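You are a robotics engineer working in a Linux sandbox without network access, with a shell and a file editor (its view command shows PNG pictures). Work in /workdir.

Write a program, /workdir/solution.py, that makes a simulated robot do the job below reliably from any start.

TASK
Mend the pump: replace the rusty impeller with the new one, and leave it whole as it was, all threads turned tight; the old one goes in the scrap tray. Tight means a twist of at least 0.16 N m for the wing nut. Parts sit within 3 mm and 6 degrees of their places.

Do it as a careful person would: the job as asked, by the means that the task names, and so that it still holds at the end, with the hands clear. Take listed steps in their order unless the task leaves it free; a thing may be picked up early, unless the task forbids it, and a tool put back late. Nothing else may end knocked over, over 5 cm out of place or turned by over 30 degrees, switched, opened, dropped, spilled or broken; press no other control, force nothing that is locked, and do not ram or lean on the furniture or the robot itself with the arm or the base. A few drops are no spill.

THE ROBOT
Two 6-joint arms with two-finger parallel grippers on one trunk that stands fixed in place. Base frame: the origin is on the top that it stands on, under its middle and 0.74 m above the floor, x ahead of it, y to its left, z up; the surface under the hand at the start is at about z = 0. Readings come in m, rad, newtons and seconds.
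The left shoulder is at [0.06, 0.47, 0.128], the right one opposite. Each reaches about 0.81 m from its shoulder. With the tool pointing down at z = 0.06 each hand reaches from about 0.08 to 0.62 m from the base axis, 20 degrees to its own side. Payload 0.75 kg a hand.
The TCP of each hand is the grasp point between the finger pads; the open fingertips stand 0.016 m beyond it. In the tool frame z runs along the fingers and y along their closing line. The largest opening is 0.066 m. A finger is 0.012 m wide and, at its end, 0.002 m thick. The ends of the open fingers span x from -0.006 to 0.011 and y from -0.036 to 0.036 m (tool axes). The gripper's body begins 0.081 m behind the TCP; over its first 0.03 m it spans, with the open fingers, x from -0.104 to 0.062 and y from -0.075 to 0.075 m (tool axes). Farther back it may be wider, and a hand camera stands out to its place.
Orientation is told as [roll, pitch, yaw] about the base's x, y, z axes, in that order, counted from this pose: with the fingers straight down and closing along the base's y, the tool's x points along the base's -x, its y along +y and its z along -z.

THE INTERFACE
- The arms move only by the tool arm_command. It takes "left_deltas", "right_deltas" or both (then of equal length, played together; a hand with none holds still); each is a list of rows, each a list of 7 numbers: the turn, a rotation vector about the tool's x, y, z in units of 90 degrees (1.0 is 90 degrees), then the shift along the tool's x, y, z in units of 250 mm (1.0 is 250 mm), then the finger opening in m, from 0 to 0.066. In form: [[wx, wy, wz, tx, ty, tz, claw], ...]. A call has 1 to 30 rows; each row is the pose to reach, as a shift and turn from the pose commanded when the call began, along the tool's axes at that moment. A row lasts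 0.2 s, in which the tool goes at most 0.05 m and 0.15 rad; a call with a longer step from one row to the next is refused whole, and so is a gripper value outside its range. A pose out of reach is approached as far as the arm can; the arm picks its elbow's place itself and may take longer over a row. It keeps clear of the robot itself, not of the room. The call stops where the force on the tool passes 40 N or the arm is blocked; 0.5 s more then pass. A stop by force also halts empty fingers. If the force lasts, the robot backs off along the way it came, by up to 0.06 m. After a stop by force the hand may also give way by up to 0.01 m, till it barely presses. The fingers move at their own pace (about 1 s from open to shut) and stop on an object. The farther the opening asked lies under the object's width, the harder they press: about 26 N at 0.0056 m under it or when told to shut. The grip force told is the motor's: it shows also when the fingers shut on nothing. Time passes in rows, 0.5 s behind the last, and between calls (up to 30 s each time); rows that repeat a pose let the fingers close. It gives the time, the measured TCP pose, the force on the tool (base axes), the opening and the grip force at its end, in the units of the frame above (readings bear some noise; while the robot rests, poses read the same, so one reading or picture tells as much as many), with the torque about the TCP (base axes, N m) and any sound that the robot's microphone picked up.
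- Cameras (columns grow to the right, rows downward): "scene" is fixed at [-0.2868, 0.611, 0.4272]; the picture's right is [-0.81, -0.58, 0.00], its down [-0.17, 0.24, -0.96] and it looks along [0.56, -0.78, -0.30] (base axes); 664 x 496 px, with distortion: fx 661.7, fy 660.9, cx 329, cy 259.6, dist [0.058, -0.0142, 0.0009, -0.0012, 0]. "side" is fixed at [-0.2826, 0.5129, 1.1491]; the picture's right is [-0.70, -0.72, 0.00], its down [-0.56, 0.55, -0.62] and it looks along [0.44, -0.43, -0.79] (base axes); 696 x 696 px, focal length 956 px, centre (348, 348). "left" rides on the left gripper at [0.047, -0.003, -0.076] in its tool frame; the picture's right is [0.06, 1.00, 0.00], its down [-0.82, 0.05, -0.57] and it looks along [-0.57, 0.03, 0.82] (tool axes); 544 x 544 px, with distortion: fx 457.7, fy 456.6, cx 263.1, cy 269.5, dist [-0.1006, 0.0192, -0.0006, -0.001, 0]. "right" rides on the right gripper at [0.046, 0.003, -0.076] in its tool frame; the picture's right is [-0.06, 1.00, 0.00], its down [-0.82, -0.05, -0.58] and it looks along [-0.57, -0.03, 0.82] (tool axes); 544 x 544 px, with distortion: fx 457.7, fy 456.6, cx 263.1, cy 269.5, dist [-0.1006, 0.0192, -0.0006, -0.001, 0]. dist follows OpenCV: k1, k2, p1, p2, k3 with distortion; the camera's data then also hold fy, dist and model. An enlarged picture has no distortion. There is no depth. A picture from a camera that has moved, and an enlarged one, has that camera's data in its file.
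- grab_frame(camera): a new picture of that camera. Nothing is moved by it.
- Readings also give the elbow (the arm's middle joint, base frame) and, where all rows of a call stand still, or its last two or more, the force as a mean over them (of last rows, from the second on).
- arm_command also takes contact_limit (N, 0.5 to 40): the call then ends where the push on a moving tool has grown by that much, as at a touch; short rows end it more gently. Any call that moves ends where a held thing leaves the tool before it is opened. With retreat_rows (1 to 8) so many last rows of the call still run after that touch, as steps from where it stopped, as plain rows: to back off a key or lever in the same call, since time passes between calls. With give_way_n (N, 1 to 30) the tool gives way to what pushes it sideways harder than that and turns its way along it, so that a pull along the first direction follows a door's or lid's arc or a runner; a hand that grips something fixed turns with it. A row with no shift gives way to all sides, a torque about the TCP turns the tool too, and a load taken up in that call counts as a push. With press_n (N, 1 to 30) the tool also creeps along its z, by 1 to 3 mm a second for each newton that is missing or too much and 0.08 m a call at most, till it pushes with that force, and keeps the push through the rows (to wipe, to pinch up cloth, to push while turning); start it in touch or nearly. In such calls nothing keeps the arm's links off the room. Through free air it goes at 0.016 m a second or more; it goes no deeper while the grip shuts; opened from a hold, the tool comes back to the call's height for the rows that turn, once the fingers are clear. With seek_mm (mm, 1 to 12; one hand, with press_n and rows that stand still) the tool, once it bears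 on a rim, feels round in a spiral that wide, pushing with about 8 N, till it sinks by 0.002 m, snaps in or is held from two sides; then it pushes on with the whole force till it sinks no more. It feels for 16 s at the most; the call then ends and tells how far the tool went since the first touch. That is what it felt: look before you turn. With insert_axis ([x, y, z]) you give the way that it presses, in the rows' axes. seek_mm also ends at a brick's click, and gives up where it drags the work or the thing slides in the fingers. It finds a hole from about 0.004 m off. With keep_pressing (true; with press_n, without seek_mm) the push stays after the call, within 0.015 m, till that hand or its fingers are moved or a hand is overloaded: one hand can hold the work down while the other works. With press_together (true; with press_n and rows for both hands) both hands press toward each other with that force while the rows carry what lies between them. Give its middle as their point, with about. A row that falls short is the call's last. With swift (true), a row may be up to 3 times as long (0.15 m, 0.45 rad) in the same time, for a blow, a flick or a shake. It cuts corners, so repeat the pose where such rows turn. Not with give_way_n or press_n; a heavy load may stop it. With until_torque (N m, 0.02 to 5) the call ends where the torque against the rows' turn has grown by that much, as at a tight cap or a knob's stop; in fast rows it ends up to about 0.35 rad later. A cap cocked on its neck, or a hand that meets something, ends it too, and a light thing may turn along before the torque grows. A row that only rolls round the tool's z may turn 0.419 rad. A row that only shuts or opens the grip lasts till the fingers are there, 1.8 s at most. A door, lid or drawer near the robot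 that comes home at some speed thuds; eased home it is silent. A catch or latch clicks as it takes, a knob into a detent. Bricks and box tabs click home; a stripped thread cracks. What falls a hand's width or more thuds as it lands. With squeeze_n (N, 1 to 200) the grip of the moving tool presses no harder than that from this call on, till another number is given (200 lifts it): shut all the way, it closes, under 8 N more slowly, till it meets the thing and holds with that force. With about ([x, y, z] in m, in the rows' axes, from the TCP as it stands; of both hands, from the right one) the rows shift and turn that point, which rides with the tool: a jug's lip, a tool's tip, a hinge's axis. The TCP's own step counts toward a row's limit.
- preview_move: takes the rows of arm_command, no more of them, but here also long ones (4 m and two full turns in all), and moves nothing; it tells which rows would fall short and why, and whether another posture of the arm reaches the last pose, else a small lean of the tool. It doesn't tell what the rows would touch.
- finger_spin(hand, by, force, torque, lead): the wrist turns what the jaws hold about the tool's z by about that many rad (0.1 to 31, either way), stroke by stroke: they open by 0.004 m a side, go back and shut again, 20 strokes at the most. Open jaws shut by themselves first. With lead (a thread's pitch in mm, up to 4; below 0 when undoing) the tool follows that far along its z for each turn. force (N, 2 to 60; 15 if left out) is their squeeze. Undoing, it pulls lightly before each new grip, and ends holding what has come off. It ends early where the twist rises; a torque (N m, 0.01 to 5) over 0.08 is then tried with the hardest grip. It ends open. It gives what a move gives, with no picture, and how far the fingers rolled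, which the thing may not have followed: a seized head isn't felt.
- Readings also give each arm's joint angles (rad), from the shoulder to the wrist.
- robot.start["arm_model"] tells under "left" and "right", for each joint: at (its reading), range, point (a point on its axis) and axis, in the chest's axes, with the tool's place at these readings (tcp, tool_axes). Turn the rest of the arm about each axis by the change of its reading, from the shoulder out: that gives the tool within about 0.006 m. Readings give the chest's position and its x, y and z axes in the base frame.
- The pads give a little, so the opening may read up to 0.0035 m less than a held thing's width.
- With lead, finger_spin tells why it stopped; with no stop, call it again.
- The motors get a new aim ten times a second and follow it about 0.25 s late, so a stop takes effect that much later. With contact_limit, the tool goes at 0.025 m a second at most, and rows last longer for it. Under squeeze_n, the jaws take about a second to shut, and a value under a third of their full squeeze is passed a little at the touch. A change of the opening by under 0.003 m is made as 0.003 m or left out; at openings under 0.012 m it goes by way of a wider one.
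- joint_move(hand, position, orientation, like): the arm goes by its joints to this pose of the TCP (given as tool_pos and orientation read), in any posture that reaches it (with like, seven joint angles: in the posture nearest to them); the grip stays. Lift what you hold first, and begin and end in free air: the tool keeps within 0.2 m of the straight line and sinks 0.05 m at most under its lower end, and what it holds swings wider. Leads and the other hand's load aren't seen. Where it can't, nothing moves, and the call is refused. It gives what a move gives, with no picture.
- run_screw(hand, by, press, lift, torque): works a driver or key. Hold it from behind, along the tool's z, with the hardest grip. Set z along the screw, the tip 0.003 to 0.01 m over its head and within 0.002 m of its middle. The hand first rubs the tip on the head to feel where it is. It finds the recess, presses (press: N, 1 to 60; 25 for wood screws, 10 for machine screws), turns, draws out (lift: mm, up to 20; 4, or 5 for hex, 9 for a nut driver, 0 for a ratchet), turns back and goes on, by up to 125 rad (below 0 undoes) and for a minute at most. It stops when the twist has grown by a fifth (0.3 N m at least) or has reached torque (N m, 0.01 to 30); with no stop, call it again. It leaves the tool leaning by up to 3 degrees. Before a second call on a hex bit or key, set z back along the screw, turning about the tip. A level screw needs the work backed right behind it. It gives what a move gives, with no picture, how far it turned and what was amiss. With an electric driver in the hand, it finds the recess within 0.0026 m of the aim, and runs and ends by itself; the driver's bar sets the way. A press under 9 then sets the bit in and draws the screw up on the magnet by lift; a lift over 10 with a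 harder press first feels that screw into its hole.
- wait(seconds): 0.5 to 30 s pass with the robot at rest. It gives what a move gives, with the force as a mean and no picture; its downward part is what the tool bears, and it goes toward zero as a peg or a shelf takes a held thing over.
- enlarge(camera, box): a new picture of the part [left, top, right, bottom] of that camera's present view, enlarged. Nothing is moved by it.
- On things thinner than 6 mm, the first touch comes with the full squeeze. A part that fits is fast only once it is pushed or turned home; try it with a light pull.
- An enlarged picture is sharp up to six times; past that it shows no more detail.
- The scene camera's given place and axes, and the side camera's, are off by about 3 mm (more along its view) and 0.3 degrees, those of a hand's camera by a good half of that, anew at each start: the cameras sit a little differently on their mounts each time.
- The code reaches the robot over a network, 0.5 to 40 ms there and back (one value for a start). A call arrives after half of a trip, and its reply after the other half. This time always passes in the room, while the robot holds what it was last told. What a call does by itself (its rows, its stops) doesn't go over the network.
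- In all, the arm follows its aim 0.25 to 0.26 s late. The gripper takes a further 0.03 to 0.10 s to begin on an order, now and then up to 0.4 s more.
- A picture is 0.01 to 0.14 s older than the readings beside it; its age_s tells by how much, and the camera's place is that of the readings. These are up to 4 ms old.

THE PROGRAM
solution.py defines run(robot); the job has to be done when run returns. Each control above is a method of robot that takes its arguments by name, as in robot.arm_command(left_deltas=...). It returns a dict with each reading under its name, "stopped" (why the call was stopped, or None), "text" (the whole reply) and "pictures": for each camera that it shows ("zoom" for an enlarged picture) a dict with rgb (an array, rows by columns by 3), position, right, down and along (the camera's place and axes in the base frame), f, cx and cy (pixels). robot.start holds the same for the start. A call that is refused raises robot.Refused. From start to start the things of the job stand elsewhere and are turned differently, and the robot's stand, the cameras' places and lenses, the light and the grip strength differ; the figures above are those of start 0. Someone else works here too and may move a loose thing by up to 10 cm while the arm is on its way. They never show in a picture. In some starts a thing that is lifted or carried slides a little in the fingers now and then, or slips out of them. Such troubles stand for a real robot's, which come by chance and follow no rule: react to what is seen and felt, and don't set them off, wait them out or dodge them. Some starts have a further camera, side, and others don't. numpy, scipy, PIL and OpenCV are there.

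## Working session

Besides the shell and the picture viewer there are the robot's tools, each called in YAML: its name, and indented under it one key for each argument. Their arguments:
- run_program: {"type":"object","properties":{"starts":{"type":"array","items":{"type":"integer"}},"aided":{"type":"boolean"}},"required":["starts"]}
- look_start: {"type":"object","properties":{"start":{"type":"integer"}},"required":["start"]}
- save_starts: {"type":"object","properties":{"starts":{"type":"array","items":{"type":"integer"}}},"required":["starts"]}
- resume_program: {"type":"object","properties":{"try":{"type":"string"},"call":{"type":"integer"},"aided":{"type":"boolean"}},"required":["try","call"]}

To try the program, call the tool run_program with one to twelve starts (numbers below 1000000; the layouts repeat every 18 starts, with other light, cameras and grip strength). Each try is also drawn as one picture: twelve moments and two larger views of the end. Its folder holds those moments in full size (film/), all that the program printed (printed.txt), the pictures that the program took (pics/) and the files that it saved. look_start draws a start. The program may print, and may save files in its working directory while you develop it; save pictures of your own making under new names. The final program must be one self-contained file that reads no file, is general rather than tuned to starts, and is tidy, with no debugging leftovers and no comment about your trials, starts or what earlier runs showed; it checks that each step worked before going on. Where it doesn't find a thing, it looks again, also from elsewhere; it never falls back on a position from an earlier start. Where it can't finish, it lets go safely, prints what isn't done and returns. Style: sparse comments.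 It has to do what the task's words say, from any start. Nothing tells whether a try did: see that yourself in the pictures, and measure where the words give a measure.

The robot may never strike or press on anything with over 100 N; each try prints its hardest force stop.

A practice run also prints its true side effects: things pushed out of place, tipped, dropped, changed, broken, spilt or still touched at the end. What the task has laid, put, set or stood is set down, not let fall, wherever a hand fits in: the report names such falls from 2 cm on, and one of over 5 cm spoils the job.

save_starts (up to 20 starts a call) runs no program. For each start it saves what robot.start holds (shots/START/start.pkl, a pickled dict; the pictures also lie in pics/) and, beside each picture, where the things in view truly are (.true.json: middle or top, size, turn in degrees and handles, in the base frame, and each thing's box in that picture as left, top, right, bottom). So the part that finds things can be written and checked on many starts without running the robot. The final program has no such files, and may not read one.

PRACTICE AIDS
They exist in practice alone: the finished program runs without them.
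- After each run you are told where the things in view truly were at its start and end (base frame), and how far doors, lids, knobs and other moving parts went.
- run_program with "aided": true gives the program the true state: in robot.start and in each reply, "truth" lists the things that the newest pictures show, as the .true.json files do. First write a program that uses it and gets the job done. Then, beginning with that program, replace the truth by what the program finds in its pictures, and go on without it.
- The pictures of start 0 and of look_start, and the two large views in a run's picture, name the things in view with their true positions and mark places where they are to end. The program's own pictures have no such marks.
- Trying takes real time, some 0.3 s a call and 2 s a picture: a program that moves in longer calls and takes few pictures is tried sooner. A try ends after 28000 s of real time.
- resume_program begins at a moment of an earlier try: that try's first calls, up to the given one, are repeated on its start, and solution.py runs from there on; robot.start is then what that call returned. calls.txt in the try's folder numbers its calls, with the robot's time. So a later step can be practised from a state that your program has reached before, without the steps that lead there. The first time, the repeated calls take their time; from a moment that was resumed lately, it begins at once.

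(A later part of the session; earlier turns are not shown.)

```bash
cd /workdir && cat src/b_mesh.py src/c_parts.py src/d_vision.py
```

```text
# ---------------------------------------------------------------- part models (mm)

def lathe(profile, at=(0, 0), n=32, phase=0.0):
    a = np.arange(n) * 2 * np.pi / n + phase
    return np.array([np.c_[at[0] + r * np.cos(a), at[1] + r * np.sin(a), np.full(n, z)] for r, z in profile])


def dome(reach, step):
    """Unit vectors in rings round z, step apart and out to this angle."""
    return np.vstack([lathe([(np.sin(a), np.cos(a))], n=int(np.pi * np.sin(a) / step) + 1)[0] for a in np.arange(0, reach, step)])


def prism(*layers):
    """Stack of (outline, height), closed at both ends."""
    rings = [np.c_[outline, np.full(len(outline), z)] for outline, z in layers]
    return np.array([rings[0] * 0 + rings[0].mean(0)] + rings + [rings[-1] * 0 + rings[-1].mean(0)])


def rounded(half_x, half_y, radius, at=(0, 0)):
    a = np.linspace(0, np.pi / 2, 6)
    corner = np.c_[half_x - radius + radius * np.cos(a), half_y - radius + radius * np.sin(a)]
    half = np.vstack([corner, corner[::-1] * [-1, 1]])
    return np.vstack([half, -half]) + at


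def turned(solid, angle):
    return solid @ rot([0, 0, angle]).T


class Model:
    """Triangles of some lofted solids, and points along all their edges. A fit that scores over plain shows the thing."""

    def __init__(self, solids, step, period=2 * np.pi, plain=0.27, creases=True):
        self.period, self.plain = period, plain
        faces, edges, normals, base = [], [], [], 0
        for solid in solids:
            m, n = solid.shape[:2]
            k = base + np.arange(m * n).reshape(m, n)
            k1 = np.roll(k, -1, 1)
            beside = np.roll(solid, -1, 1)
            area = np.cross(beside[1:] - solid[:-1], solid[1:] - beside[:-1])
            outward = unit(area) * np.sign(np.sum(area * (solid[:-1] + beside[1:] - 2 * solid.mean((0, 1)))))
            faces += [np.stack([k[:-1], k1[:-1], k1[1:]], -1), np.stack([k[:-1], k1[1:], k[1:]], -1)]
            edges += [np.stack([k[1:-1], k1[1:-1]], -1), np.stack([k[:-1], k[1:]], -1)]
            normals += [np.stack([outward[:-1], outward[1:]], 2), np.stack([np.roll(outward, 1, 1), outward], 2)]
            base += m * n
        self.vertices = np.vstack([s.reshape(-1, 3) for s in solids]) * MM
        self.middle = (self.vertices.min(0) + self.vertices.max(0)) / 2
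        corners = self.vertices[np.vstack([f.reshape(-1, 3) for f in faces])]
        area = np.cross(corners[:, 1] - corners[:, 0], corners[:, 2] - corners[:, 0])
        self.triangles = corners[np.linalg.norm(area, axis=1) > 1e-10]
        edges = np.vstack([e.reshape(-1, 2) for e in edges])
        normals = np.vstack([x.reshape(-1, 2, 3) for x in normals])
        bend = np.sum(normals[:, 0] * normals[:, 1], 1)
        span = self.vertices[edges[:, 1]] - self.vertices[edges[:, 0]]
        length = np.linalg.norm(span, axis=1) * (bend < 0.9999)
        count = np.diff(np.floor(np.r_[0, np.cumsum(length)] / (step * MM))).astype(int)
        which = np.repeat(np.arange(len(edges)), count)
        self.ends = edges[which]
        self.along = np.concatenate([(np.arange(c) + 0.5) / c for c in count if c])
        self.points = self.vertices[self.ends[:, 0]] + self.along[:, None] * span[which]
        self.tangents = unit(span[which])
        self.normals = normals[which]
        self.sharp = (bend[which] < np.cos(32 * DEG)) & creases


def eared(radius, half, reach, corner):
    a = np.linspace(-1, 1, 21) * np.arccos(half / radius)
    side = np.vstack([radius * np.c_[np.cos(a), np.sin(a)], rounded(half, reach, corner)[:12]])
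    return np.vstack([side, -side])


def pump_solids():
    """Origin on the table under the shaft, x along the outlet, y through the studs."""
    plate, box = rounded(56, 62, 10), rounded(10, 20, 2, (-45.5, 0))
    outlet = [lathe([(0, 36), (9.5, 36), (9.5, 76)], (-22, 84), 24),
              lathe([(0, 75), (11.8, 75), (11.8, 80.5), (0, 80.5)], (-22, 84), 6),
              lathe([(6.3, 79.5), (6.3, 99), (0, 99)], (-22, 84), 24)]
    solids = [prism((plate, 0), (plate, 6)), prism((box, 19), (box, 49)),
              lathe([(0, 5), (40, 5), (40, 58), (25, 58), (25, 70)]),
              lathe([(0, 70), (43.9, 70), (43.9, 94), (30.8, 94), (30.8, 79), (0, 79)], n=48)] + [s[..., [2, 0, 1]] for s in outlet]
    for side in (1, -1):
        lug = np.vstack([rounded(11, 69, 10.7)[:12], [(-11, 38), (11, 38)]]) * side
        solids += [prism((lug, 83), (lug, 93.8)), lathe([(4, 93), (4, 112.3), (3, 113.3), (0, 113.3)], (0, side * 58), 16)]
        solids += [lathe([(7, 5), (7, 7.5), (0, 7.5)], (x, side * 50), 20) for x in (44, -44)]
    return solids


def cover_solids():
    """Origin in the middle of the underside, ears along y."""
    plate, top = eared(44, 11.2, 69.2, 7.6), eared(43, 10.2, 68.2, 6.6)
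    neck = [(14.9, 8), (14.9, 29), (16, 30.1), (16, 30.9), (14.9, 32), (14.9, 33.3), (14.4, 33.8), (10.8, 33.8), (10.8, 8)]
    holes = [lathe([(4.5, 9.9), (4.5, 10.1), (0, 10.1)], (0, y), 20) for y in (58, -58)]
    underside = [lathe([(26.8, 3.2), (26.8, 0), (30.3, 0), (30.3, 3.2)]), lathe([(10.8, 3.1), (10.8, 2.9), (0, 2.9)])]
    return [prism((plate, 3), (plate, 9), (top, 10)), lathe(neck)] + holes + underside


def nut_solids():
    """Origin in the middle of the underside, wings along x."""
    outline = np.array([(7, 2.6), (13.25, 5.3), (19.4, 14.8), (19.4, 19.1), (15.9, 22.3), (10.9, 20.3), (7.8, 13), (7, 11)])
    wing = prism((outline, -1.8), (outline, 1.8))[..., [0, 2, 1]]
    hub = lathe([(6, 0), (7.8, 0), (8.4, 0.6), (8.4, 10.8), (8, 11.2), (5.1, 11.2), (4.4, 10.5), (4.4, 0.7), (5.1, 0), (6, 0)], n=24)
    return [hub, wing, turned(wing, np.pi)]


def impeller_solids():
    """Origin in the middle of the underside; a corner of the hexagonal bore lies on x."""
    sides = [(8.5, -38.5, -17.8), (15.1, -17.8, -5.9), (21.6, 0.7, 9.1), (27.7, 17.4, 23.7)]
    vane = np.array([[(r * np.cos(a * DEG), r * np.sin(a * DEG), z) for a, z in ((a0, 2.7), (a0, 12), (a1, 12), (a1, 2.7))]
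                     for r, a0, a1 in sides])
    vane = np.concatenate([vane, vane[-1:] * 0 + vane[-1].mean(0)])
    hexagon = np.cos(30 * DEG) / np.cos((np.arange(24) % 4 * 15 - 30) * DEG)
    bore = lathe([(6.1, 28), (5.2, 27.1), (5.2, 5)], n=24) * np.c_[hexagon, hexagon, np.ones(24)]
    hub = np.concatenate([lathe([(9, 2.5), (9, 27.4), (8.4, 28)], n=24), bore])
    return [lathe([(0, 0), (27.8, 0), (27.8, 3), (0, 3)]), hub] + [turned(vane, k * 60 * DEG) for k in range(6)]


def tray_solids():
    rings = [np.c_[rounded(60 - inset, 50 - inset, 8.3 - inset), np.full(24, z)] for inset, z in ((0, 0), (0, 27), (3, 27), (3, 4))]
    return [np.array(rings + [rings[-1] * [0, 0, 1]])]


def finger_model(opening):
    """Both fingers, in the tool's axes."""
    layers = [(-1.4, 8.6, 0.23, 2.0, 16), (-16.9, 16.8, 4.44, 22.8, -28), (-28, 27.9, 6, 27.4, -45)]
    finger = prism(*[(np.array([(a, i), (b, i), (b, o), (a, o)]) + [0, opening / MM / 2], z) for a, b, i, o, z in layers])
    return Model([finger, finger * [1, -1, 1]], 1.0, creases=False)


STUD = 58 * MM
MIDDLE = 100 * MM
CLOSED_PUMP = Model([s - [0, 0, 100] for s in pump_solids() + [s + [0, 0, 92] for s in cover_solids()[:2]]
                     + [s + [0, y, 102] for s in nut_solids() for y in (58, -58)]], 2.0)
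COVERED_PUMP = Model([s - [0, 0, 100] for s in pump_solids() + [s + [0, 0, 92] for s in cover_solids()[:4]]], 2.0)
OPEN_PUMP = Model([s - [0, 0, 100] for s in pump_solids()], 2.0)
COVER = Model(cover_solids(), 1.5, np.pi)
IMPELLER = Model(impeller_solids(), 1.0, 60 * DEG, 0.21)
TRAY = Model(tray_solids(), 3.0, np.pi)
NUT = Model(nut_solids(), 0.6, np.pi)
TRUNK = Model([lathe([(0, 0), (58, 0), (58, 130), (0, 130)], n=16)], 20.0)


def pinches(point, line, width, angles):
    """Where two fingers can take a part, at these turns about its axis: the middle, the closing line and the width."""
    return [(turned(np.multiply(point, MM), a * DEG), turned(np.array(line), a * DEG), width * MM) for a in angles]


X, Y, Z = np.eye(3)
OFF_EARS = (-60, -30, 0, 30, 60, 120, 150, 180, 210, 240)
PINCHES = {NUT: pinches((0, 0, 7), Y, 16.8, [0]) + pinches((0, 0, 17), X, 38.5, range(-20, 21, 10))
           + pinches((15, 0, 18), Y, 3.6, (0, 180)),
           IMPELLER: pinches((0, 0, 21), Y, 18, range(0, 180, 15)) + pinches((0, 0, 3), Y, 55.6, range(0, 180, 15)),
           COVER: pinches((0, 0, 22), Y, 31, range(0, 180, 15)) + pinches((0, 57, 6.5), X, 22.4, (0, 180))
           + pinches((38, 0, 6.5), Z, 7, OFF_EARS) + pinches((26, 0, 4), X, 36.5, OFF_EARS)}
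# ---------------------------------------------------------------- pictures

WOOD = np.array([0.15, -0.22, 5.0])
TABLE = np.stack(np.meshgrid(np.arange(0, 0.6, 0.006), np.arange(-0.5, 0.5, 0.006), [0.0]), -1).reshape(-1, 3)


class View:
    """A picture, the camera's pose, and what is known to stand in the way."""

    def __init__(self, picture, pose=None):
        self.rgb = np.ascontiguousarray(picture["rgb"], np.uint8)
        axes = np.array([picture["right"], picture["down"], picture["along"]]).T
        self.pose = frame(picture["position"], Rotation.from_matrix(axes).as_matrix()) if pose is None else pose
        self.focal = np.array([picture["f"], picture.get("fy", picture["f"])])
        self.centre = np.array([picture["cx"], picture["cy"]])
        self.dist = np.array(picture.get("dist", np.zeros(5)), float)
        self.size = np.array(self.rgb.shape[1::-1])
        self.blockers = []
        self.lab = cv2.cvtColor(cv2.GaussianBlur(self.rgb.astype(np.float32) / 255, (0, 0), 0.8), cv2.COLOR_RGB2Lab)
        tones = np.dstack([20 * np.sqrt(self.lab[..., 0] + 4), 2 * cv2.GaussianBlur(self.lab[..., 1:], (0, 0), 0.8)])
        gx, gy = (cv2.Sobel(tones, cv2.CV_32F, *d, scale=1 / 8) for d in ((1, 0), (0, 1)))
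        self.tensor = np.dstack([(gx * gx).sum(2), (gx * gy).sum(2), (gy * gy).sum(2)])
        self.maps, self.masks = {}, None

    def project(self, points):
        X = (points - self.pose[:3, 3]) @ self.pose[:3, :3]
        depth = np.maximum(X[..., 2], 1e-3)
        x, y = np.clip(X[..., 0] / depth, -1.2, 1.2), np.clip(X[..., 1] / depth, -1.2, 1.2)
        k1, k2, p1, p2, k3 = self.dist
        r2 = x * x + y * y
        s = 1 + r2 * (k1 + r2 * (k2 + r2 * k3))
        return np.stack([x * s + 2 * p1 * x * y + p2 * (r2 + 2 * x * x),
                         y * s + 2 * p2 * x * y + p1 * (r2 + 2 * y * y)], -1) * self.focal + self.centre

    def inside(self, uv, margin=3):
        return np.all((uv > margin) & (uv < self.size - 1 - margin), -1)

    def scale(self, point):
        """Pixels per metre at this point."""
        return self.focal[0] / max((point - self.pose[:3, 3]) @ self.pose[:3, 2], 0.02)

    def colour(self, name):
        """Mask of one kind of surface, judged against the wood of the table."""
        if self.masks is None:
            r, g, b = np.log(cv2.GaussianBlur(self.rgb.astype(np.float32), (0, 0), 1) + 8).transpose(2, 0, 1)
            tint = np.dstack([r - g, b - g, g])
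            wood = tint[(np.abs(tint - WOOD) < (0.15, 0.14, 0.8)).all(2)]
            u, w, light = (tint - (np.median(wood, 0) if len(wood) > 5000 else WOOD)).transpose(2, 0, 1)
            self.masks = {"green": (u < -0.2) & (u + w < -0.12), "red": (u > 0.42) & (w > 0), "brass": (w < -0.22) & (u > -0.05),
                          "rust": (np.abs(u - 0.24) < 0.14) & (u + w > 0.13) & (light < -0.2),
                          "grey": (w - u > 0.2) & (np.abs(u + w) < 0.18) & (light > -0.75),
                          "wood": (np.abs(u - 0.01) < 0.09) & (np.abs(w + 0.02) < 0.13) & (light > -0.9)}
        return self.masks[name]

    def beside(self, things):
        """Mask of the pixels that none of these things covers."""
        covered = np.zeros(self.rgb.shape[:2], np.uint8)
        for model, pose in things:
            corners = carry(pose, model.triangles)
            for triangle in self.project(corners[carry(inv(self.pose), corners)[..., 2].min(1) > 0.02]):
                cv2.fillConvexPoly(covered, np.round(triangle).astype(np.int32), 1)
        return cv2.dilate(covered, np.ones((13, 13), np.uint8)) == 0

    def shows(self, mask, points):
        uv = self.project(points.astype(np.float32))
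        column, row = np.moveaxis(np.clip(uv + 0.5, 0, self.size - 1).astype(int), -1, 0)
        return mask[row, column] & self.inside(uv, 0)

    def hidden(self, points, things, slack=0.7 * MM):
        eye = self.pose[:3, 3]
        rays = (points - eye).astype(np.float32)
        limit = 1 + slack / np.linalg.norm(rays, axis=1, keepdims=True)
        out = np.zeros(len(points), bool)
        for model, pose in things:
            corners = carry(pose, model.triangles) - eye
            sides = np.cross(np.roll(corners, 1, 1), np.roll(corners, 2, 1))
            volume = np.sum(sides[:, 0] * corners[:, 0], 1)
            keep = np.abs(volume) > 1e-13
            sides = (sides[keep] / volume[keep, None, None]).astype(np.float32)
            for i in range(0, len(rays), 128):
                a, b, c = (rays[i:i + 128] @ sides[:, j].T for j in range(3))
                out[i:i + 128] |= np.any((np.minimum(np.minimum(a, b), c) >= 0) & (a + b + c > limit[i:i + 128]), 1)
        return out

    def outline(self, model, pose, whole=False):
        """Indices of the model's edge points that show, and a weight for each."""
        points = carry(pose, model.points)
        normals = model.normals @ pose[:3, :3].T
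        facing = np.einsum("nkj,nj->nk", normals, self.pose[:3, 3] - points) > 0
        contour = facing[:, 0] != facing[:, 1]
        shown = contour | (model.sharp & facing[:, 0])
        if not whole:
            shown &= self.inside(self.project(points))
        index = np.flatnonzero(shown)
        raised = points[index] + 0.15 * MM * unit(normals[index].sum(1))
        index = index[~self.hidden(raised, [(model, pose)] + ([] if whole else self.blockers))]
        return index, np.where(contour[index], 1.0, 0.6)

    def edge_lines(self, model, pose, index):
        points = carry(pose, model.points[index])
        uv = self.project(points)
        along = unit(self.project(points + 0.2 * MM * model.tangents[index] @ pose[:3, :3].T) - uv)
        return points, uv, along[:, ::-1] * [1, -1]

    @staticmethod
    def edginess(tensor, nx, ny):
        across = np.maximum(tensor[..., 0] * nx * nx + 2 * tensor[..., 1] * nx * ny + tensor[..., 2] * ny * ny, 0)
        return np.sqrt(across), (across / (tensor[..., 0] + tensor[..., 2] + 0.3)) ** 3

    @staticmethod
    def direction(normal):
        return np.round(np.arctan2(normal[:, 1], normal[:, 0]) * 12 / np.pi).astype(int) % 12

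    def edge_maps(self, reach):
        """For each of twelve directions: how much more edge lies within reach pixels than is usual there."""
        if reach not in self.maps:
            maps = []
            for a in np.arange(12) * np.pi / 12:
                strength, aligned = self.edginess(self.tensor, np.float32(np.cos(a)), np.float32(np.sin(a)))
                near = cv2.dilate(aligned * strength / (strength + 5), np.ones((2 * reach - 1,) * 2, np.uint8))
                near = cv2.GaussianBlur(near, (0, 0), 0.6 * reach)
                maps.append(near - 0.5 * cv2.blur(near, (10 * reach + 1,) * 2))
            self.maps[reach] = np.array(maps)
        return self.maps[reach]

    def nearest_edges(self, uv, normal, reach):
        """Offset along each normal to the likeliest edge, and that edge's quality."""
        steps = np.arange(-np.ceil(reach) - 1, np.ceil(reach) + 1.1, 0.5)
        grid = (uv[:, None] + steps[:, None] * normal[:, None]).astype(np.float32)
        tensor = cv2.remap(self.tensor, grid[..., 0], grid[..., 1], cv2.INTER_LINEAR)
        strength, aligned = self.edginess(tensor, normal[:, :1], normal[:, 1:])
        before, at, after = strength[:, :-2], strength[:, 1:-1], strength[:, 2:]
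        quality = aligned[:, 1:-1] * at / (at + 4) * (at >= before) * (at > after)
        offset = steps[1:-1] + 0.25 * (after - before) / np.maximum(2 * at - before - after, 1e-6)
        best = np.argmax(quality * np.exp(-(steps[1:-1] / reach) ** 2), 1)
        rows = np.arange(len(uv))
        quality = quality[rows, best]
        return np.where(quality > 0, offset[rows, best], 0), quality


class Fit:
    """A model's pose, refined on a picture's edges. The prior is a pose and a spread for each of its six nudges."""

    def __init__(self, view, model, pose, prior, spread, reaches=(6, 4, 3, 2, 1.5, 1.5)):
        self.pose, self.information = pose, np.zeros((6, 6))
        self.score = self.share = self.evidence = 0.0
        stiffness = np.diag(1 / np.asarray(spread, float) ** 2)
        for i, reach in enumerate(reaches):
            if i % 3 == 0:
                index, weight = view.outline(model, self.pose)
                if len(index) < 20:
                    return
            points, uv, normal = view.edge_lines(model, self.pose, index)
            offset, quality = view.nearest_edges(uv, normal, reach)
            pull = np.stack([np.sum((view.project(points + 1e-5 * e) - uv) * normal, 1) for e in np.eye(3)], 1) / 1e-5
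            J = np.c_[pull, np.cross(points - self.pose[:3, 3], pull)]
            back = gap(prior, self.pose)
            step = np.zeros(6)
            for _ in range(4):
                w = weight * quality / (1 + ((offset - J @ step) / (0.5 * reach)) ** 2) ** 2 / 4
                self.information = J.T @ (J * w[:, None])
                step = np.linalg.solve(self.information + stiffness, J.T @ (w * offset) + stiffness @ back)
            self.pose = nudge(self.pose, step)
        miss = offset - J @ step
        self.score = np.sum(weight * quality * np.exp(-(miss / 1.2) ** 2)) / weight.sum()
        self.share = len(index) / max(len(view.outline(model, self.pose, whole=True)[0]), 1)
        self.evidence = (self.score - 0.1) * len(index)


def locate(view, model, prior, reach, spread, turn=0.0, tries=5):
    """Best fit within reach (x, y, z) and turn of the prior pose."""
    scale = view.scale(prior[:3, 3])
    pixels = int(np.clip(round(scale * max(reach) / 9), 2, 6))
    step = 1.6 * pixels / scale
    axes = [np.linspace(-r, r, 2 * int(round(r / (step * s))) + 1) if r > step * s / 2 else [0.0]
            for r, s in zip(reach, (1, 1, 2))]
    shifts = np.stack(np.meshgrid(*axes), -1).reshape(-1, 3)
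    radius = np.percentile(np.linalg.norm(model.points[:, :2], axis=1), 80)
    turn = min(turn, model.period / 2)
    count = int(round(turn * radius / step))
    maps = view.edge_maps(pixels)
    found = []
    for angle in np.arange(-count, count + 1) * turn / (count + 0.5):
        pose = frame(prior[:3, 3], prior[:3, :3] @ rot([0, 0, angle]))
        index, weight = view.outline(model, pose)
        if len(index) < 20:
            continue
        index, weight = index[::len(index) // 200 + 1], weight[::len(index) // 200 + 1]
        points, _, normal = view.edge_lines(model, pose, index)
        uv = np.clip(np.round(view.project((points + shifts[:, None]).astype(np.float32))), 0, view.size - 1).astype(int)
        score = maps[view.direction(normal), uv[..., 1], uv[..., 0]] @ weight / weight.sum()
        found += [(score[i], frame(pose[:3, 3] + shifts[i], pose[:3, :3])) for i in np.argsort(-score)[:20]]
    starts = [prior]
    for _, pose in sorted(found, key=lambda f: -f[0]):
        if len(starts) <= tries and all(np.linalg.norm(gap(pose, s) * [1, 1, 0.5, 0, 0, radius]) > 1.5 * step for s in starts):
            starts.append(pose)
    fits = [Fit(view, model, s, prior, spread, (2 * pixels, 1.4 * pixels, pixels + 1, 3, 2, 1.5)) for s in starts]
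    best = max(fits, key=lambda f: f.score)
    return Fit(view, model, best.pose, prior, spread, (3, 2, 1.5, 1.5))


def locate_anyhow(view, model, centre, reach, tries=24):
    """Fits of a thing that may lie any way up, within reach of the line of sight to centre and about as far away."""
    eye, scale = view.pose[:3, 3], view.scale(centre)
    ray, radius = unit(centre - eye), np.percentile(np.linalg.norm(model.points - model.middle, axis=1), 80)
    pixels = int(np.clip(round(scale * radius / 14), 2, 8))
    steps = np.arange(-reach * scale, reach * scale, 1.5 * pixels).astype(int)
    shifts = np.stack(np.meshgrid(steps, steps), -1).reshape(-1, 2)
    maps, found = view.edge_maps(pixels) * view.beside([b for b in view.blockers if b[0] is model]), []
    for tilt in np.arange(0, 181, 12) * DEG:
        for spin in np.arange(0, model.period, 12 * DEG / (np.sin(tilt) + 0.01)):
            R = swing([0, 0, 1], -ray) @ rot([tilt, 0, 0]) @ rot([0, 0, spin])
            index, weight = view.outline(model, frame(centre, R) @ frame(-model.middle), whole=True)
            worth = weight.sum() ** 0.3
            index, weight = index[::len(index) // 120 + 1], weight[::len(index) // 120 + 1]
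            for roll in np.arange(40) * 9 * DEG:
                pose = frame(centre, rot(roll * ray) @ R) @ frame(-model.middle)
                _, uv, normal = view.edge_lines(model, pose, index)
                cells = (view.direction(normal) * view.size[1] + np.round(uv[:, 1])) * view.size[0] + np.round(uv[:, 0])
                score = maps.take(cells.astype(int) + shifts @ [[1], [view.size[0]]], mode="clip") @ weight / weight.sum()
                found.append((worth * score.max(), pose, shifts[np.argmax(score)]))
    starts = []
    for _, pose, shift in sorted(found, key=lambda f: -f[0])[:600]:
        sight = unit(view.pose[:3, :3] @ [*(view.project(centre) + shift - view.centre) / view.focal, 1])
        pose = frame(eye, swing(ray, sight)) @ frame(-eye) @ pose
        if len(starts) < tries and all(np.linalg.norm(gap(pose, s) / ([radius] * 3 + [1] * 3)) > 0.3 for s in starts):
            starts.append(pose)
    return [Fit(view, model, s, s, [.02] * 3 + [.3] * 3, np.array([2.5, 2, 1.5, 1.2, 1, 0.7, 0, 0, 0]) * pixels + 1.5) for s in starts]


def likely_places(views, colour, body, around, places=TABLE, count=3, wood=0.5):
    """Where on the table the points of body show this colour and the points around it do not: (score, place), best first."""
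    score = np.zeros(len(places))
    for view in views:
        near = np.flatnonzero(view.inside(view.project(places + body.mean(0)), -60))
        free = view.beside(view.blockers)
        for points, name, weight in ((body, colour, 1), (around, colour, -1), (body, "wood", -wood)):
            score[near] += weight * view.shows(view.colour(name) & free, places[near, None] + points).mean(1)
    found = []
    for _ in range(count):
        best = np.argmax(score)
        if score[best] > 0.12:
            found.append((score[best], places[best]))
        score[np.linalg.norm(places - places[best], axis=1) < 0.03 + np.abs(body[:, :2]).max()] = 0
    return found
```

```bash
cd /workdir && cat src/e_arm.py; cat final.sh mk.sh; cat dev/h.py dev/drop.py dev/nutdrop.py dev/full.py; cat dev/g.sh
```

```text
# ---------------------------------------------------------------- arms

class Link:
    """The robot, and its newest readings."""

    def __init__(self, robot):
        self.robot, self.start, self.now = robot, robot.start, robot.start

    def do(self, control, **arguments):
        self.now = getattr(self.robot, control)(**arguments)
        return self.now

    def picture(self, camera):
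        return self.robot.grab_frame(camera=camera)["pictures"][camera]


class Arm:
    """One arm, moved in true poses: joint errors are learnt from pictures, sag and friction are fed forward."""

    JOINTS = [0, 1, 3, 4, 5, 6]
    FRICTION = np.array([5.0, 11.0, 7.5, 2.3, 2.5, 6.0]) * 1e-3
    STIFFNESS = np.array([43, 230, 200, 10, 37, 26])
    STILL = np.array([0.9, 1.5, 2.0, 2.0, 2.0, 4.0]) * 1e-3
    # Spreads of the errors: joint zeros, joint flex under the weight, the arm's base, the camera's mount.
    SPREAD = np.array([.012, .015, .015, .035, .035, .05] + [1e-6, .02, .03, .05, .05, 1e-6]
                      + [.008, .008, .002, .002, .002, .02] + [.0004] * 3 + [.003] * 3)

    def __init__(self, link, side):
        self.link, self.side, self.sign = link, side, 1 if side == "left" else -1
        self.middle = -self.sign * np.pi / 4
        model = link.start["arm_model"][side]
        chest = [0, 0, link.start["chest position"][2]]
        self.zero = np.array(model["at"])[self.JOINTS]
        self.range = np.array(model["range"])[self.JOINTS]
        self.points = np.array(model["point"])[self.JOINTS] + chest
        self.axes = unit(np.array(model["axis"])[self.JOINTS])
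        self.home = frame(np.add(model["tcp"], chest), Rotation.from_matrix(np.transpose(model["tool_axes"])).as_matrix())
        self.mount = inv(self.reading) @ View(link.start["pictures"][side]).pose
        self.errors, self.anchor, self.sightings = np.zeros(24), np.zeros(3), []
        self.command, self.opening, self.held, self.stopped = self.reading, self.read("width"), None, None

    def read(self, name):
        return self.link.now[f"{self.side}_{name}"]

    @property
    def reading(self):
        return frame(self.read("tool_pos"), Rotation.from_euler("xyz", self.read("orientation")).as_matrix() @ DOWN)

    @property
    def joints(self):
        return self.solve(self.reading, np.array(self.read("joint angles"))[self.JOINTS], self.nominal)

    @property
    def pose(self):
        return self.actual(self.joints)[0]

    def yaw(self, M=None):
        """Heading of the hand, counted within the range of this wrist."""
        return self.middle + wrap(heading(self.pose if M is None else M) - self.middle)

    def nominal(self, q):
        """Tool pose and Jacobian of the arm as drawn."""
        M, axes, points = np.eye(4), [], []
        for axis, point, angle in zip(self.axes, self.points, q - self.zero):
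            axes.append(M[:3, :3] @ axis)
            points.append(carry(M, point))
            R = rot(axis * angle)
            M = M @ frame(point - R @ point, R)
        M = M @ self.home
        return M, np.vstack([np.cross(axes, M[:3, 3] - points).T, np.transpose(axes)])

    def actual(self, q):
        M, J = self.nominal(q + self.errors[:6] + self.errors[6:12] * self.nominal(q)[1][2])
        return nudge(frame(self.anchor), self.errors[12:18]) @ frame(-self.anchor) @ M, J

    def solve(self, M, q, model=None):
        for _ in range(40):
            pose, J = (model or self.actual)(q)
            miss = gap(M, pose)
            if np.abs(miss).max() < 1e-5:
                break
            step = np.linalg.solve(J.T @ J + 1e-6 * np.eye(6), J.T @ miss)
            q = q + step * min(1, 0.4 / np.abs(step).max())
        return q

    def posture(self, M):
        """Joint angles for a pose that points roughly down, or None if it is out of easy reach."""
        q = self.zero.copy()
        q[5] += self.axes[5, 2] * wrap(heading(M) - heading(self.home))
        q = self.solve(M, q)
        room = np.minimum(q - self.range[:, 0], self.range[:, 1] - q)
        return q if np.abs(gap(M, self.actual(q)[0])).max() < 1e-4 and room.min() > 0.08 and min(room[2], q[4]) > 0.3 else None

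    def sag(self, q):
        return np.array([0, -6.6 - 57.5 * self.nominal(q)[1][2, 1], 13, 0, -1, 0]) * 1e-3

    def send(self, poses, **options):
        """Command these nominal poses, one a row."""
        path = [self.command]
        for M in poses:
            start, step = path[-1], gap(M, path[-1])
            roll = np.linalg.norm((inv(start) @ M)[:3, 2:] - [[0, 0], [0, 0], [1, 0]]) < 1e-9
            n = int(max(np.linalg.norm(step[:3]) / 0.048, np.linalg.norm(step[3:]) / (0.41 if roll else 0.145))) + 1
            path += [nudge(start, step * k / n) for k in range(1, n)] + [M]
        for i in range(1, len(path), 30):
            steps = [inv(self.command) @ M for M in path[i:i + 30]]
            rows = [[*(rotvec(D) / (np.pi / 2)).tolist(), *(D[:3, 3] / 0.25).tolist(), float(self.opening)] for D in steps]
            self.link.do("arm_command", **{self.side + "_deltas": rows}, **options)
            self.command = path[i:i + 30][-1]
            self.stopped = self.link.now["stopped"]
            if self.stopped:
                self.jump(self.pose)
            if self.held and self.opening == 0 and self.read("width") < 1.2 * MM:
                self.lose()
            if self.stopped:
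                return False
        return True

    def lose(self):
        part, self.held = self.held, None
        part.arm = None
        if not part.seated:
            part.pose, part.fallen, part.dropped, part.awry = self.pose @ part.grip, True, True, False
        raise Trouble(f"the {part.name} slipped out of the fingers")

    def jump(self, M):
        """A move by the joints, through free air. It also tells the program again what the arm is aiming at."""
        q = self.solve(M, self.joints)
        self.command = self.nominal(q - self.sag(q))[0]
        self.link.do("joint_move", hand=self.side, position=self.command[:3, 3].tolist(),
                     orientation=Rotation.from_matrix(self.command[:3, :3] @ DOWN).as_euler("xyz").tolist(),
                     like=np.insert(q, 2, 0).tolist())

    def move(self, *targets, step=0.03, **options):
        """Straight lines through these poses."""
        q, start, rows = self.joints, self.pose, []
        for M in targets:
            span = gap(M, start)
            n = int(max(np.linalg.norm(span[:3]) / step, np.linalg.norm(span[3:]) / 0.12)) + 1
            for k in range(1, n + 1):
                goal = self.solve(nudge(start, span * k / n), q)
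                way = np.sign(goal - q) * (np.abs(goal - q) > self.STILL / n)
                q = goal
                rows.append(self.nominal(q + way * self.FRICTION - self.sag(q))[0])
            start = M
        return self.send(rows, **options)

    def settle(self, M, within=0.6 * MM, height=1.5 * MM, tries=12):
        """Creep up on a pose against the joints' friction."""
        goal = self.solve(M, self.joints)
        extra, last = np.zeros(6), np.zeros(6)
        for _ in range(tries):
            miss = gap(M, self.pose)
            if np.linalg.norm(miss[:2]) < within and abs(miss[2]) < height and np.abs(miss[3:]).max() < 0.015:
                return True
            q = self.joints
            way = np.sign(goal - q) * (np.abs(goal - q) > self.STILL)
            extra = np.where(way == last, np.clip(extra + 0.7 * (goal - q), -0.012, 0.012), 0) * np.abs(way)
            last = way
            self.send([self.nominal(np.where(way != 0, goal + way * self.FRICTION + extra, q) - self.sag(q))[0]])
        return False

    def level(self, M):
        """The pose M, at the hand's present height."""
        return lift(M, self.pose[2, 3] - M[2, 3])

    def exert(self, M, force, twist=0.0, rows=2):
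        """For a moment, stand at M with this force and this twist about the vertical; gives how the hand moved."""
        before, q = self.pose, self.solve(M, self.joints)
        give = self.nominal(q)[1].T @ [*force, 0, 0, twist] / self.STIFFNESS
        self.send([self.nominal(q - self.sag(q) + give)[0]] * rows)
        return gap(self.pose, before)

    def bear(self, force=0.0, twist=0.0, over=None, rows=2):
        """Pull up, push down or twist, where the hand stands or in line with the pose over."""
        return self.exert(self.pose if over is None else self.level(over), (0, 0, force), twist, rows)

    def sink(self, over):
        """Go down in line with this pose till the hand rests on something; gives its height."""
        push, limit = 5.0, 17.5
        for _ in range(30):
            if self.bear(-push, over=over)[2] < -0.5 * MM:
                limit = min(limit, push + 5)
            elif push < limit:
                push += 2.5
            else:
                break
        return self.pose[2, 3]

    def roll(self, angle, step=0.4, **options):
        n = int(abs(angle) / step) + 1
        return self.send([self.command @ upright((0, 0, 0), angle * k / n) for k in range(1, n + 1)], **options)

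    def grip(self, opening, **options):
        self.opening = opening
        self.send([self.command], **options)
        return self.read("width")

    def look(self):
        view = View(self.link.picture(self.side), self.pose @ nudge(np.eye(4), self.errors[18:]) @ self.mount)
        view.joints = self.joints
        view.blockers = [(finger_model(self.read("width")), self.pose)]
        if self.held:
            view.blockers.append((self.held.model, self.pose @ self.held.grip))
        return view

    def find_fingers(self):
        """Correct the camera's mount by where the fingers show."""
        view = self.look()
        (fingers, pose), view.blockers = view.blockers[0], []
        fit = Fit(view, fingers, pose, pose, [0.002] * 3 + [1e-4] * 3, (12, 9, 6, 4, 3, 2, 1.5, 1.5))
        if fit.score > 0.3:
            self.mount = inv(fit.pose) @ view.pose

    def learn(self, view, fit, truth):
        """Take in one more sighting of the pump, whose pose is truth, and estimate the arm's errors anew."""
        noise = 6 * np.linalg.inv(fit.information + np.eye(6)) + np.diag([0.25 * MM] * 3 + [0.1 * DEG] * 3) ** 2
        self.sightings.append((view.joints, self.mount @ inv(view.pose) @ fit.pose, np.linalg.inv(noise)))
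        self.anchor = truth[:3, 3]
        for _ in range(4):
            H, b = np.diag(self.SPREAD ** -2.0), -self.errors * self.SPREAD ** -2.0
            for q, seen, weight in self.sightings:
                tool, J = self.actual(q)
                pump = tool @ nudge(np.eye(4), self.errors[18:]) @ seen
                lever = np.eye(6)
                lever[:3, 3:] = np.cross(np.eye(3), pump[:3, 3] - tool[:3, 3]).T
                A = np.hstack([lever @ J, lever @ J * J[2], np.eye(6), lever @ np.kron(np.eye(2), tool[:3, :3])])
                miss = gap(truth, pump)
                weight = weight / (1 + (miss @ weight @ miss / 30 if len(self.sightings) > 3 and _ else 0))
                H, b = H + A.T @ weight @ A, b + A.T @ weight @ miss
            self.errors = self.errors + np.linalg.solve(H, b)
#!/bin/bash
cd /workdir; cat src/[a-i]_*.py | grep -v '^\s*note(' > solution.py; python3 -m py_compile solution.py; wc -l solution.py; grep -n 'note' solution.py
#!/bin/bash
cd /workdir; cat src/[a-h]_*.py "$@" > solution.py; python3 -m py_compile solution.py


import pickle,time,base64,zlib,builtins
np.set_printoptions(linewidth=200,suppress=True,precision=2)
NOTES=[]; LOUD=False; LOG=[]; PICS=[]; STATES={}; DEV=dict(calls=0,truth={},job=None)
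def print(*a):
    NOTES.append(' '.join(map(str,a))); builtins.print(*a)
def mm(d): return (np.array(d)*[1e3,1e3,1e3,57.3,57.3,57.3][:len(d)]).round(1)
def _things(r):
    t=r.get('truth'); return (t['things'] if isinstance(t,dict) else t) or []
def truepose(name,near=None):
    j=DEV['job']; key={'cover':'pump cover'}.get(name,'wing nut' if 'nut' in name else name); c=[x for x in DEV['truth'] if x['name']==key and 'centre' in x]
    if not c: return None
    off=DEV.get('off',np.zeros(3))
    x=min(c,key=lambda x:np.linalg.norm(np.array(x['centre'])+off-near[:3,3]))
    return upright(np.array(x['centre'])+off-[0,0,{'wing nut':.0111,'pump cover':.017}.get(key,.014)],(x['yaw']+(0 if 'tray' in key else 90))*DEG),x['tilt']
def note(*a):
    out=[]
    for i,x in enumerate(a):
        if isinstance(x,Fit):
            out.append('score %.2f share %.2f %s'%(x.score,x.share,mm(gap(x.pose,a[i+1]))))
            t=truepose(a[1],x.pose) if DEV['truth'] else None
            if PICS: PICS[-1].setdefault('fits',[]).append((a[0],a[1],x.pose,a[i+1],x.score))
            if t and (t[1]>4 or a[0]=='anyhow'):
                h=np.array([0,0,.0111 if 'nut' in a[1] else .017 if 'cover' in a[1] else .014]); out.append('| mid %s lean %.0f tilt %s z %.0f'%(mm(carry(x.pose,h)-t[0][:3,3]-h),lean(x.pose)/DEG,t[1],1e3*(t[0][2,3]+h[2])))
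            elif t: d=mm(gap(x.pose,t[0])); d[5]=wrap(d[5],60 if 'imp' in a[1] else 180); out.append('| true %s tilt %s'%(d,t[1]))
            break
        out.append(str(mm(x)) if isinstance(x,np.ndarray) else '%.4f'%x if isinstance(x,float) else str(x))
    NOTES.append(' '.join(['[%d]'%DEV['calls']]+out)); LOUD and builtins.print(NOTES[-1])
_do=Link.do
def do(self,control,**k):
    r=_do(self,control,**k); DEV['calls']+=1
    j=DEV['job']; e={x:y for x,y in r.items() if x not in('pictures','truth')}; e['n']=DEV['calls']; e['k']=k; e['control']=control
    if j: e['pose']={a.side:a.pose for a in j.arms if a.side+'_deltas' in k}
    LOG.append(e)
    DEV['stops']=DEV.get('stops',0)+bool(r['stopped'])
    if r['stopped']: (note if 'torque grew' in r['stopped'] or DEV['stops']>9 else print)('[%d] STOP'%DEV['calls'],r['stopped'][:70])
    for l in r['text'].split('\n'):
        if 'heard' in l.lower(): note(l)
    return r
Link.do=do
def picture(self,camera):
    r=self.robot.grab_frame(camera=camera); DEV['calls']+=1; DEV['truth']=_things(r); p=r['pictures'][camera]
    q=dict(p); q['rgb']=None; q['jpg']=cv2.imencode('.png',p['rgb'])[1]
    PICS.append(dict(n=DEV['calls'],h=camera,pic=q,truth=DEV['truth'])); return p
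Link.picture=picture
_look=Arm.look
def look(self):
    v=_look(self); PICS[-1].update(cam=v.pose,tool=self.pose,w=self.read('width'),held=self.held and (self.held.name,self.held.grip)); return v
Arm.look=look
def show(a,tag=''):
    r=a.link.now; P=a.pose
    print('[%d]'%DEV['calls'],tag,(P[:3,3]*1e3).round(1),'yaw %.1f'%(heading(P)*57.3),'F',a.read('contact_force'),'T',a.read('torque'),'w',a.read('width'),a.read('grip_force'))
MODELS=dict(NUT=NUT,COVER=COVER,IMPELLER=IMPELLER,TRAY=TRAY)
import io
class _P(pickle.Pickler):
    def persistent_id(s,o):
        if isinstance(o,Link): return 'link'
        if isinstance(o,Model): return [k for k,v in globals().items() if v is o and k.isupper()][0]
        if isinstance(o,type) and o.__name__ in('Arm','Part'): return o.__name__
def checkpoint(job,name):
    b=io.BytesIO(); _P(b).dump(({k:v for k,v in job.__dict__.items() if k!='sides'},DEV.get('off'))); STATES[name]=(DEV['calls'],b.getvalue()); note('==== %s, t=%.0f'%(name,job.link.now['time_s']))
def restore(robot,blob,calls):
    job=Job.__new__(Job); link=Link(robot); DEV['calls']=calls; link.do('wait',seconds=0.5)
    class U(pickle.Unpickler):
        def persistent_load(s,i): return link if i=='link' else globals()[i]
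    d,DEV['off']=U(io.BytesIO(zlib.decompress(base64.b64decode(blob)))).load(); job.__dict__.update(d); DEV['job']=job
    job.sides=itertools.cycle((-0.3,-1.3,0.5))
    for p in job.parts:
        for k,v in Part(p.name,p.model,p.colour,p.height).__dict__.items(): p.__dict__.setdefault(k,v)
    return job
def offset(job,robot):
    c=[x for x in _things(robot.start) if x['name']=='pump cover']
    if c: DEV['off']=(job.pump[:3,3]-c[0]['centre'])*[1,1,0]; note('offset',mm(DEV['off']),heading(job.pump)*57.3)
def dump(): open('notes.txt','w').write('\n'.join(NOTES)+'\n'); pickle.dump((PICS,dict(log=LOG,states=STATES,off=DEV.get('off'),pump=DEV['job'].pump)),open('pics.pkl','wb'))
def guarded(f):
    def run(robot):
        try: f(robot)
        except Exception:
            import traceback; print(traceback.format_exc())
        dump()
    return run
import random
DR=dict(p=0.55,left=4,on=False,rng=None)
_travel=Bench.travel
def travel(self,arm,M):
    if DR['rng'] is None: DR['rng']=random.Random(int(1e7*abs(self.link.start['left_tool_pos'][0])+1e5*self.link.start['right_tool_pos'][0])+DR.get('seed',0))
    P=arm.held; c=self.pump[:2,3] if self.pump is not None else 0
    DR['on']=bool(P and not P.seated and not P.awry and DR['left'] and np.linalg.norm(arm.pose[:2,3]-M[:2,3])>0.06 and min(np.linalg.norm(X[:2,3]-c) for X in (arm.pose,M))<0.07 and self.working in(None,arm) and DR['rng'].random()<DR['p']*(0.6 if P.model is NUT else 1))
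    try: _travel(self,arm,M)
    finally: DR['on']=False
Bench.travel=travel
_send=Arm.send
def send(self,poses,**o):
    if not DR['on']: return _send(self,poses,**o)
    DR['on']=False; DR['left']-=1; j=DEV['job']; P=self.held
    fine=[nudge(a,gap(b,a)*u) for a,b in zip([self.command]+poses,poses) for u in (.25,.5,.75,1)]
    d=np.array([np.linalg.norm(M[:2,3]-j.pump[:2,3]) for M in fine]); w=np.where(d<0.06+P.radius*.6,1,0.08)*np.where(d<0.01,0.3,1)
    k=DR['rng'].choices(range(len(fine)),w)[0]
    _send(self,poses[:k//4]+[fine[k]]); note('DROP',P.name,mm(self.pose[:3,3]-j.pump[:3,3]*[1,1,0]))
    self.opening=0.066; _send(self,[self.command]+poses[k//4+1:k//4+3]); self.opening=0; _send(self,[self.command])
    print('still held'); return _send(self,poses[k//4+2:],**o)
Arm.send=send
DR['left']=0
@guarded
def run(robot):
    global print
    job=DEV['job']=Job(robot); S=job.steps(); which=int(robot.start['left_tool_pos'][0]*1e4)%2
    for i in (0,1,2,3+which):
        if not job.attempt(*S[i]): print('FAILED',S[i][0]); return
        if i==0: offset(job,robot)
    nut=job.nuts[which]; DR['p']=9; out=[]
    loud=print; print=lambda *a: note(*a)
    for k in range(5):
        checkpoint(job,'d%d'%k); c0=DEV['calls']; n0=len(NOTES)
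        try:
            arm=job.bring(nut); DR['left']=1
            job.travel(arm,lift(pointing_down(nut.seat[:3,3],arm.middle),0.034))
        except Trouble as e: note(str(e))
        DR['left']=0
        ok=job.attempt('recover',job.recover) and job.attempt('nut',job.take_off,nut,job.undo,tries=8)
        txt=NOTES[n0:]; tilt=[l.split('tilt')[1].split()[0] for l in txt if 'anyhow' in l and 'tilt' in l][:1]
        out.append('%d-%d %s tilt%s plans%d drags%d troubles%d'%(c0,DEV['calls'],'ok' if ok else 'FAIL',tilt,sum('] plan' in l for l in txt),sum('] drag' in l for l in txt),sum('While' in l for l in txt)))
        if not ok: break
    print=loud; print('; '.join(out)); job.clear_hands()
_recover=Job.recover
def recover(self):
    checkpoint(self,'t%d'%DEV['calls'])
    if any(p.fallen for p in self.parts):
        for p in self.parts:
            if p.fallen: note('fell',p.name,'at',mm(p.pose[:3,3]),'pump',mm(self.pump[:3,3]))
    _recover(self)
Job.recover=recover
def go(job,first=0):
    for i,s in enumerate(job.steps()):
        if i<first: continue
        if not job.attempt(*s,tries=8): print('FAILED',s[0]); return
        if i==0: offset(job,job.link.robot)
        checkpoint(job,'s%d'%i)
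    job.clear_hands(); print('done',DEV['calls'],job.link.now['time_s'])
@guarded
def run(robot):
    job=DEV['job']=Job(robot); go(job)
#!/bin/bash
# g.sh RUN a b : short story of a recovery
grep -E "${4:-DROP|anyhow.*score|plan|drag|last look|stand up|While|STOP|shut|detour|set down|grip|seat}" /workdir/runs/$1/notes.txt | awk -v a=$2 -v b=$3 '{n=$1; gsub(/[\[\]]/,"",n); if (n+0>0) c=n+0; if (c>=a && c<=b) print}' | sed -E 's/  */ /g; s/(left|right) wing nut ?//g; s/While trying to nut: (the)?/! /; s/\[ /[/g; s/(score [0-9.]+ share [0-9.]+) \[[^]]*\]/\1/; s/score //; s/share //; s/\. / /g; s/\.\]/]/g' | cut -c1-110
```

```bash
cd /workdir && ls runs | tail -5; ls runs/047* | head -30; cat dev/L.py; cat dev/pics.py; cat dev/ed.py
```

```text
047_start17
047_start2
047_start4
047_start6
047_start9
runs/047_start0:
calls.txt
film
film.png
notes.txt
pics
pics.pkl
printed.txt
solution.py

runs/047_start10:
calls.txt
film
film.png
notes.txt
pics
pics.pkl
printed.txt
solution.py

runs/047_start12:
calls.txt
film
film.png
notes.txt
pics
pics.pkl
printed.txt
solution.py

import pickle,glob,time,json,sys,os
for _f in sorted(glob.glob('/workdir/src/[a-h]_*.py'))+['/workdir/dev/geo.py']: exec(open(_f).read())
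np.set_printoptions(linewidth=200,suppress=True,precision=3)
def mm(d): return (np.array(d)*[1e3,1e3,1e3,57.3,57.3,57.3][:len(d)]).round(2)
def tool(r,h): return frame(r[h+'_tool_pos'],Rotation.from_euler('xyz',r[h+'_orientation']).as_matrix()@DOWN)
def overlay(view,items,s=2,box=None,gamma=1.0):
    im=cv2.resize(view.rgb[:,:,::-1],None,fx=s,fy=s,interpolation=cv2.INTER_CUBIC); im=(255*(im/255.)**gamma).astype('u1')
    for k,(m,p) in enumerate(items):
        b=view.blockers; view.blockers=[x for x in b if x[0] is not m]
        idx,w=view.outline(m,p); view.blockers=b
        for (u,v),ww in zip(view.project(carry(p,m.points[idx])),w):
            cv2.circle(im,(int(((u+.5)*s-.5)*16),int(((v+.5)*s-.5)*16)),14,[(0,0,255),(255,0,255),(0,255,0),(255,255,0)][k%4] if ww==1 else (255,80,0),-1,cv2.LINE_AA,4)
    return im if box is None else im[box[1]*s:box[3]*s,box[0]*s:box[2]*s]
def around(view,P,half):
    u,v=view.project(np.array(P)); h=half*view.scale(np.array(P)); return [int(max(u-h,0)),int(max(v-h,0)),int(max(u+h,2*h)),int(max(v+h,2*h))]
def sheet(ims,cols,f='v/a.png',size=None):
    if size: ims=[cv2.resize(i,(size,int(size*i.shape[0]/i.shape[1])),interpolation=cv2.INTER_AREA) for i in ims]
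    H=max(i.shape[0] for i in ims); W=max(i.shape[1] for i in ims)
    ims=[cv2.copyMakeBorder(i,0,H-i.shape[0],0,W-i.shape[1],0) for i in ims]
    while len(ims)%cols: ims.append(ims[0]*0)
    cv2.imwrite('/workdir/'+f,np.vstack([np.hstack(ims[i:i+cols]) for i in range(0,len(ims),cols)]))
def things(t): return t['things'] if isinstance(t,dict) else t
def load(run): return pickle.load(open(glob.glob('/workdir/runs/%s*/pics.pkl'%run)[0],'rb'))
def pic(l):
    p=dict(l['pic'])
    if p['rgb'] is None: p['rgb']=cv2.imdecode(p['jpg'],1)
    return p
def viewof(l):
    if 'cam' not in l: return View(pic(l))
    v=View(pic(l),l['cam']); v.blockers=[(finger_model(l['w']),l['tool'])]; return v
def rectify(v,M,half,res=0.0001,grid=0.005,gamma=0.7):
    us=np.arange(-half,half,res); uu,vv=np.meshgrid(us,-us); uv=v.project(carry(M,np.stack([uu,vv,0*uu],-1))).astype('f4')
    im=cv2.remap(v.rgb[:,:,::-1].copy(),uv[...,0],uv[...,1],cv2.INTER_CUBIC); im=(255*(im/255.)**gamma).astype('u1')
    n=int(half/grid)
    for a in range(-n,n+1):
        for b in range(-n,n+1): cv2.drawMarker(im,(int(round((a*grid+half)/res)),int(round((half-b*grid)/res))),(0,0,255) if a and b else (255,0,0),cv2.MARKER_CROSS,5)
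    return im
def note(*a): pass
import io
def jobof(k,name):
    class FL: pass
    class U(pickle.Unpickler):
        def persistent_load(s,i): return FL() if i=='link' else globals()[i]
        def find_class(s,m,n): return globals()[n] if n in('Arm','Part') else super().find_class(m,n)
    job=Job.__new__(Job); job.__dict__.update(U(io.BytesIO(k['states'][name][1])).load()[0])
    for p in job.parts:
        for a,v in Part(p.name,p.model,p.colour,p.height).__dict__.items(): p.__dict__.setdefault(a,v)
    return job
KEYS={'wing nut':(NUT,'grey',.0111),'pump cover':(COVER,'grey',.017),'new impeller':(IMPELLER,'brass',.014),'rusty impeller':(IMPELLER,'rust',.014),'scrap tray':(TRAY,'red',.014)}
def truths(l,k):
    return [(x['name'],upright(np.array(x['centre'])+k['off']-[0,0,KEYS[x['name']][2]],(x['yaw']+(0 if 'tray' in x['name'] else 90))*DEG)) for x in l['truth'] if x['name'] in KEYS and 'centre' in x]
exec(open('/workdir/dev/L.py').read())
ims=[]
for arg in sys.argv[1:]:
    run,ns=arg.split(':'); L,k=load(run)
    for n in map(int,ns.split(',')):
        l=min(L,key=lambda l:abs(l['n']-n)); v=viewof(l); fits=[f for f in l.get('fits',[]) if f[4]>.2]
        mod=lambda s:NUT if 'nut' in s else COVER if 'cover' in s else IMPELLER if 'imp' in s else TRAY if 'tray' in s else OPEN_PUMP
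        im=overlay(v,[(mod(f[1]),f[2]) for f in fits[-1:]],1); cv2.putText(im,'%s %d'%(run[-7:],l['n']),(5,20),0,.6,(0,255,255),2); ims.append(im)
sheet(ims,4,size=400)
def edit(p,*pairs):
    p='/workdir/'+p; s=open(p).read()
    for a,b in pairs:
        assert s.count(a)==1,(p,a,s.count(a))
        s=s.replace(a,b)
    open(p,'w').write(s)
def between(p,a,b,new):
    p='/workdir/'+p; s=open(p).read(); assert s.count(a)==1,(a,s.count(a)); i=s.index(a); j=len(s) if b is None else s.index(b,i)
    open(p,'w').write(s[:i]+new+s[j:])
```

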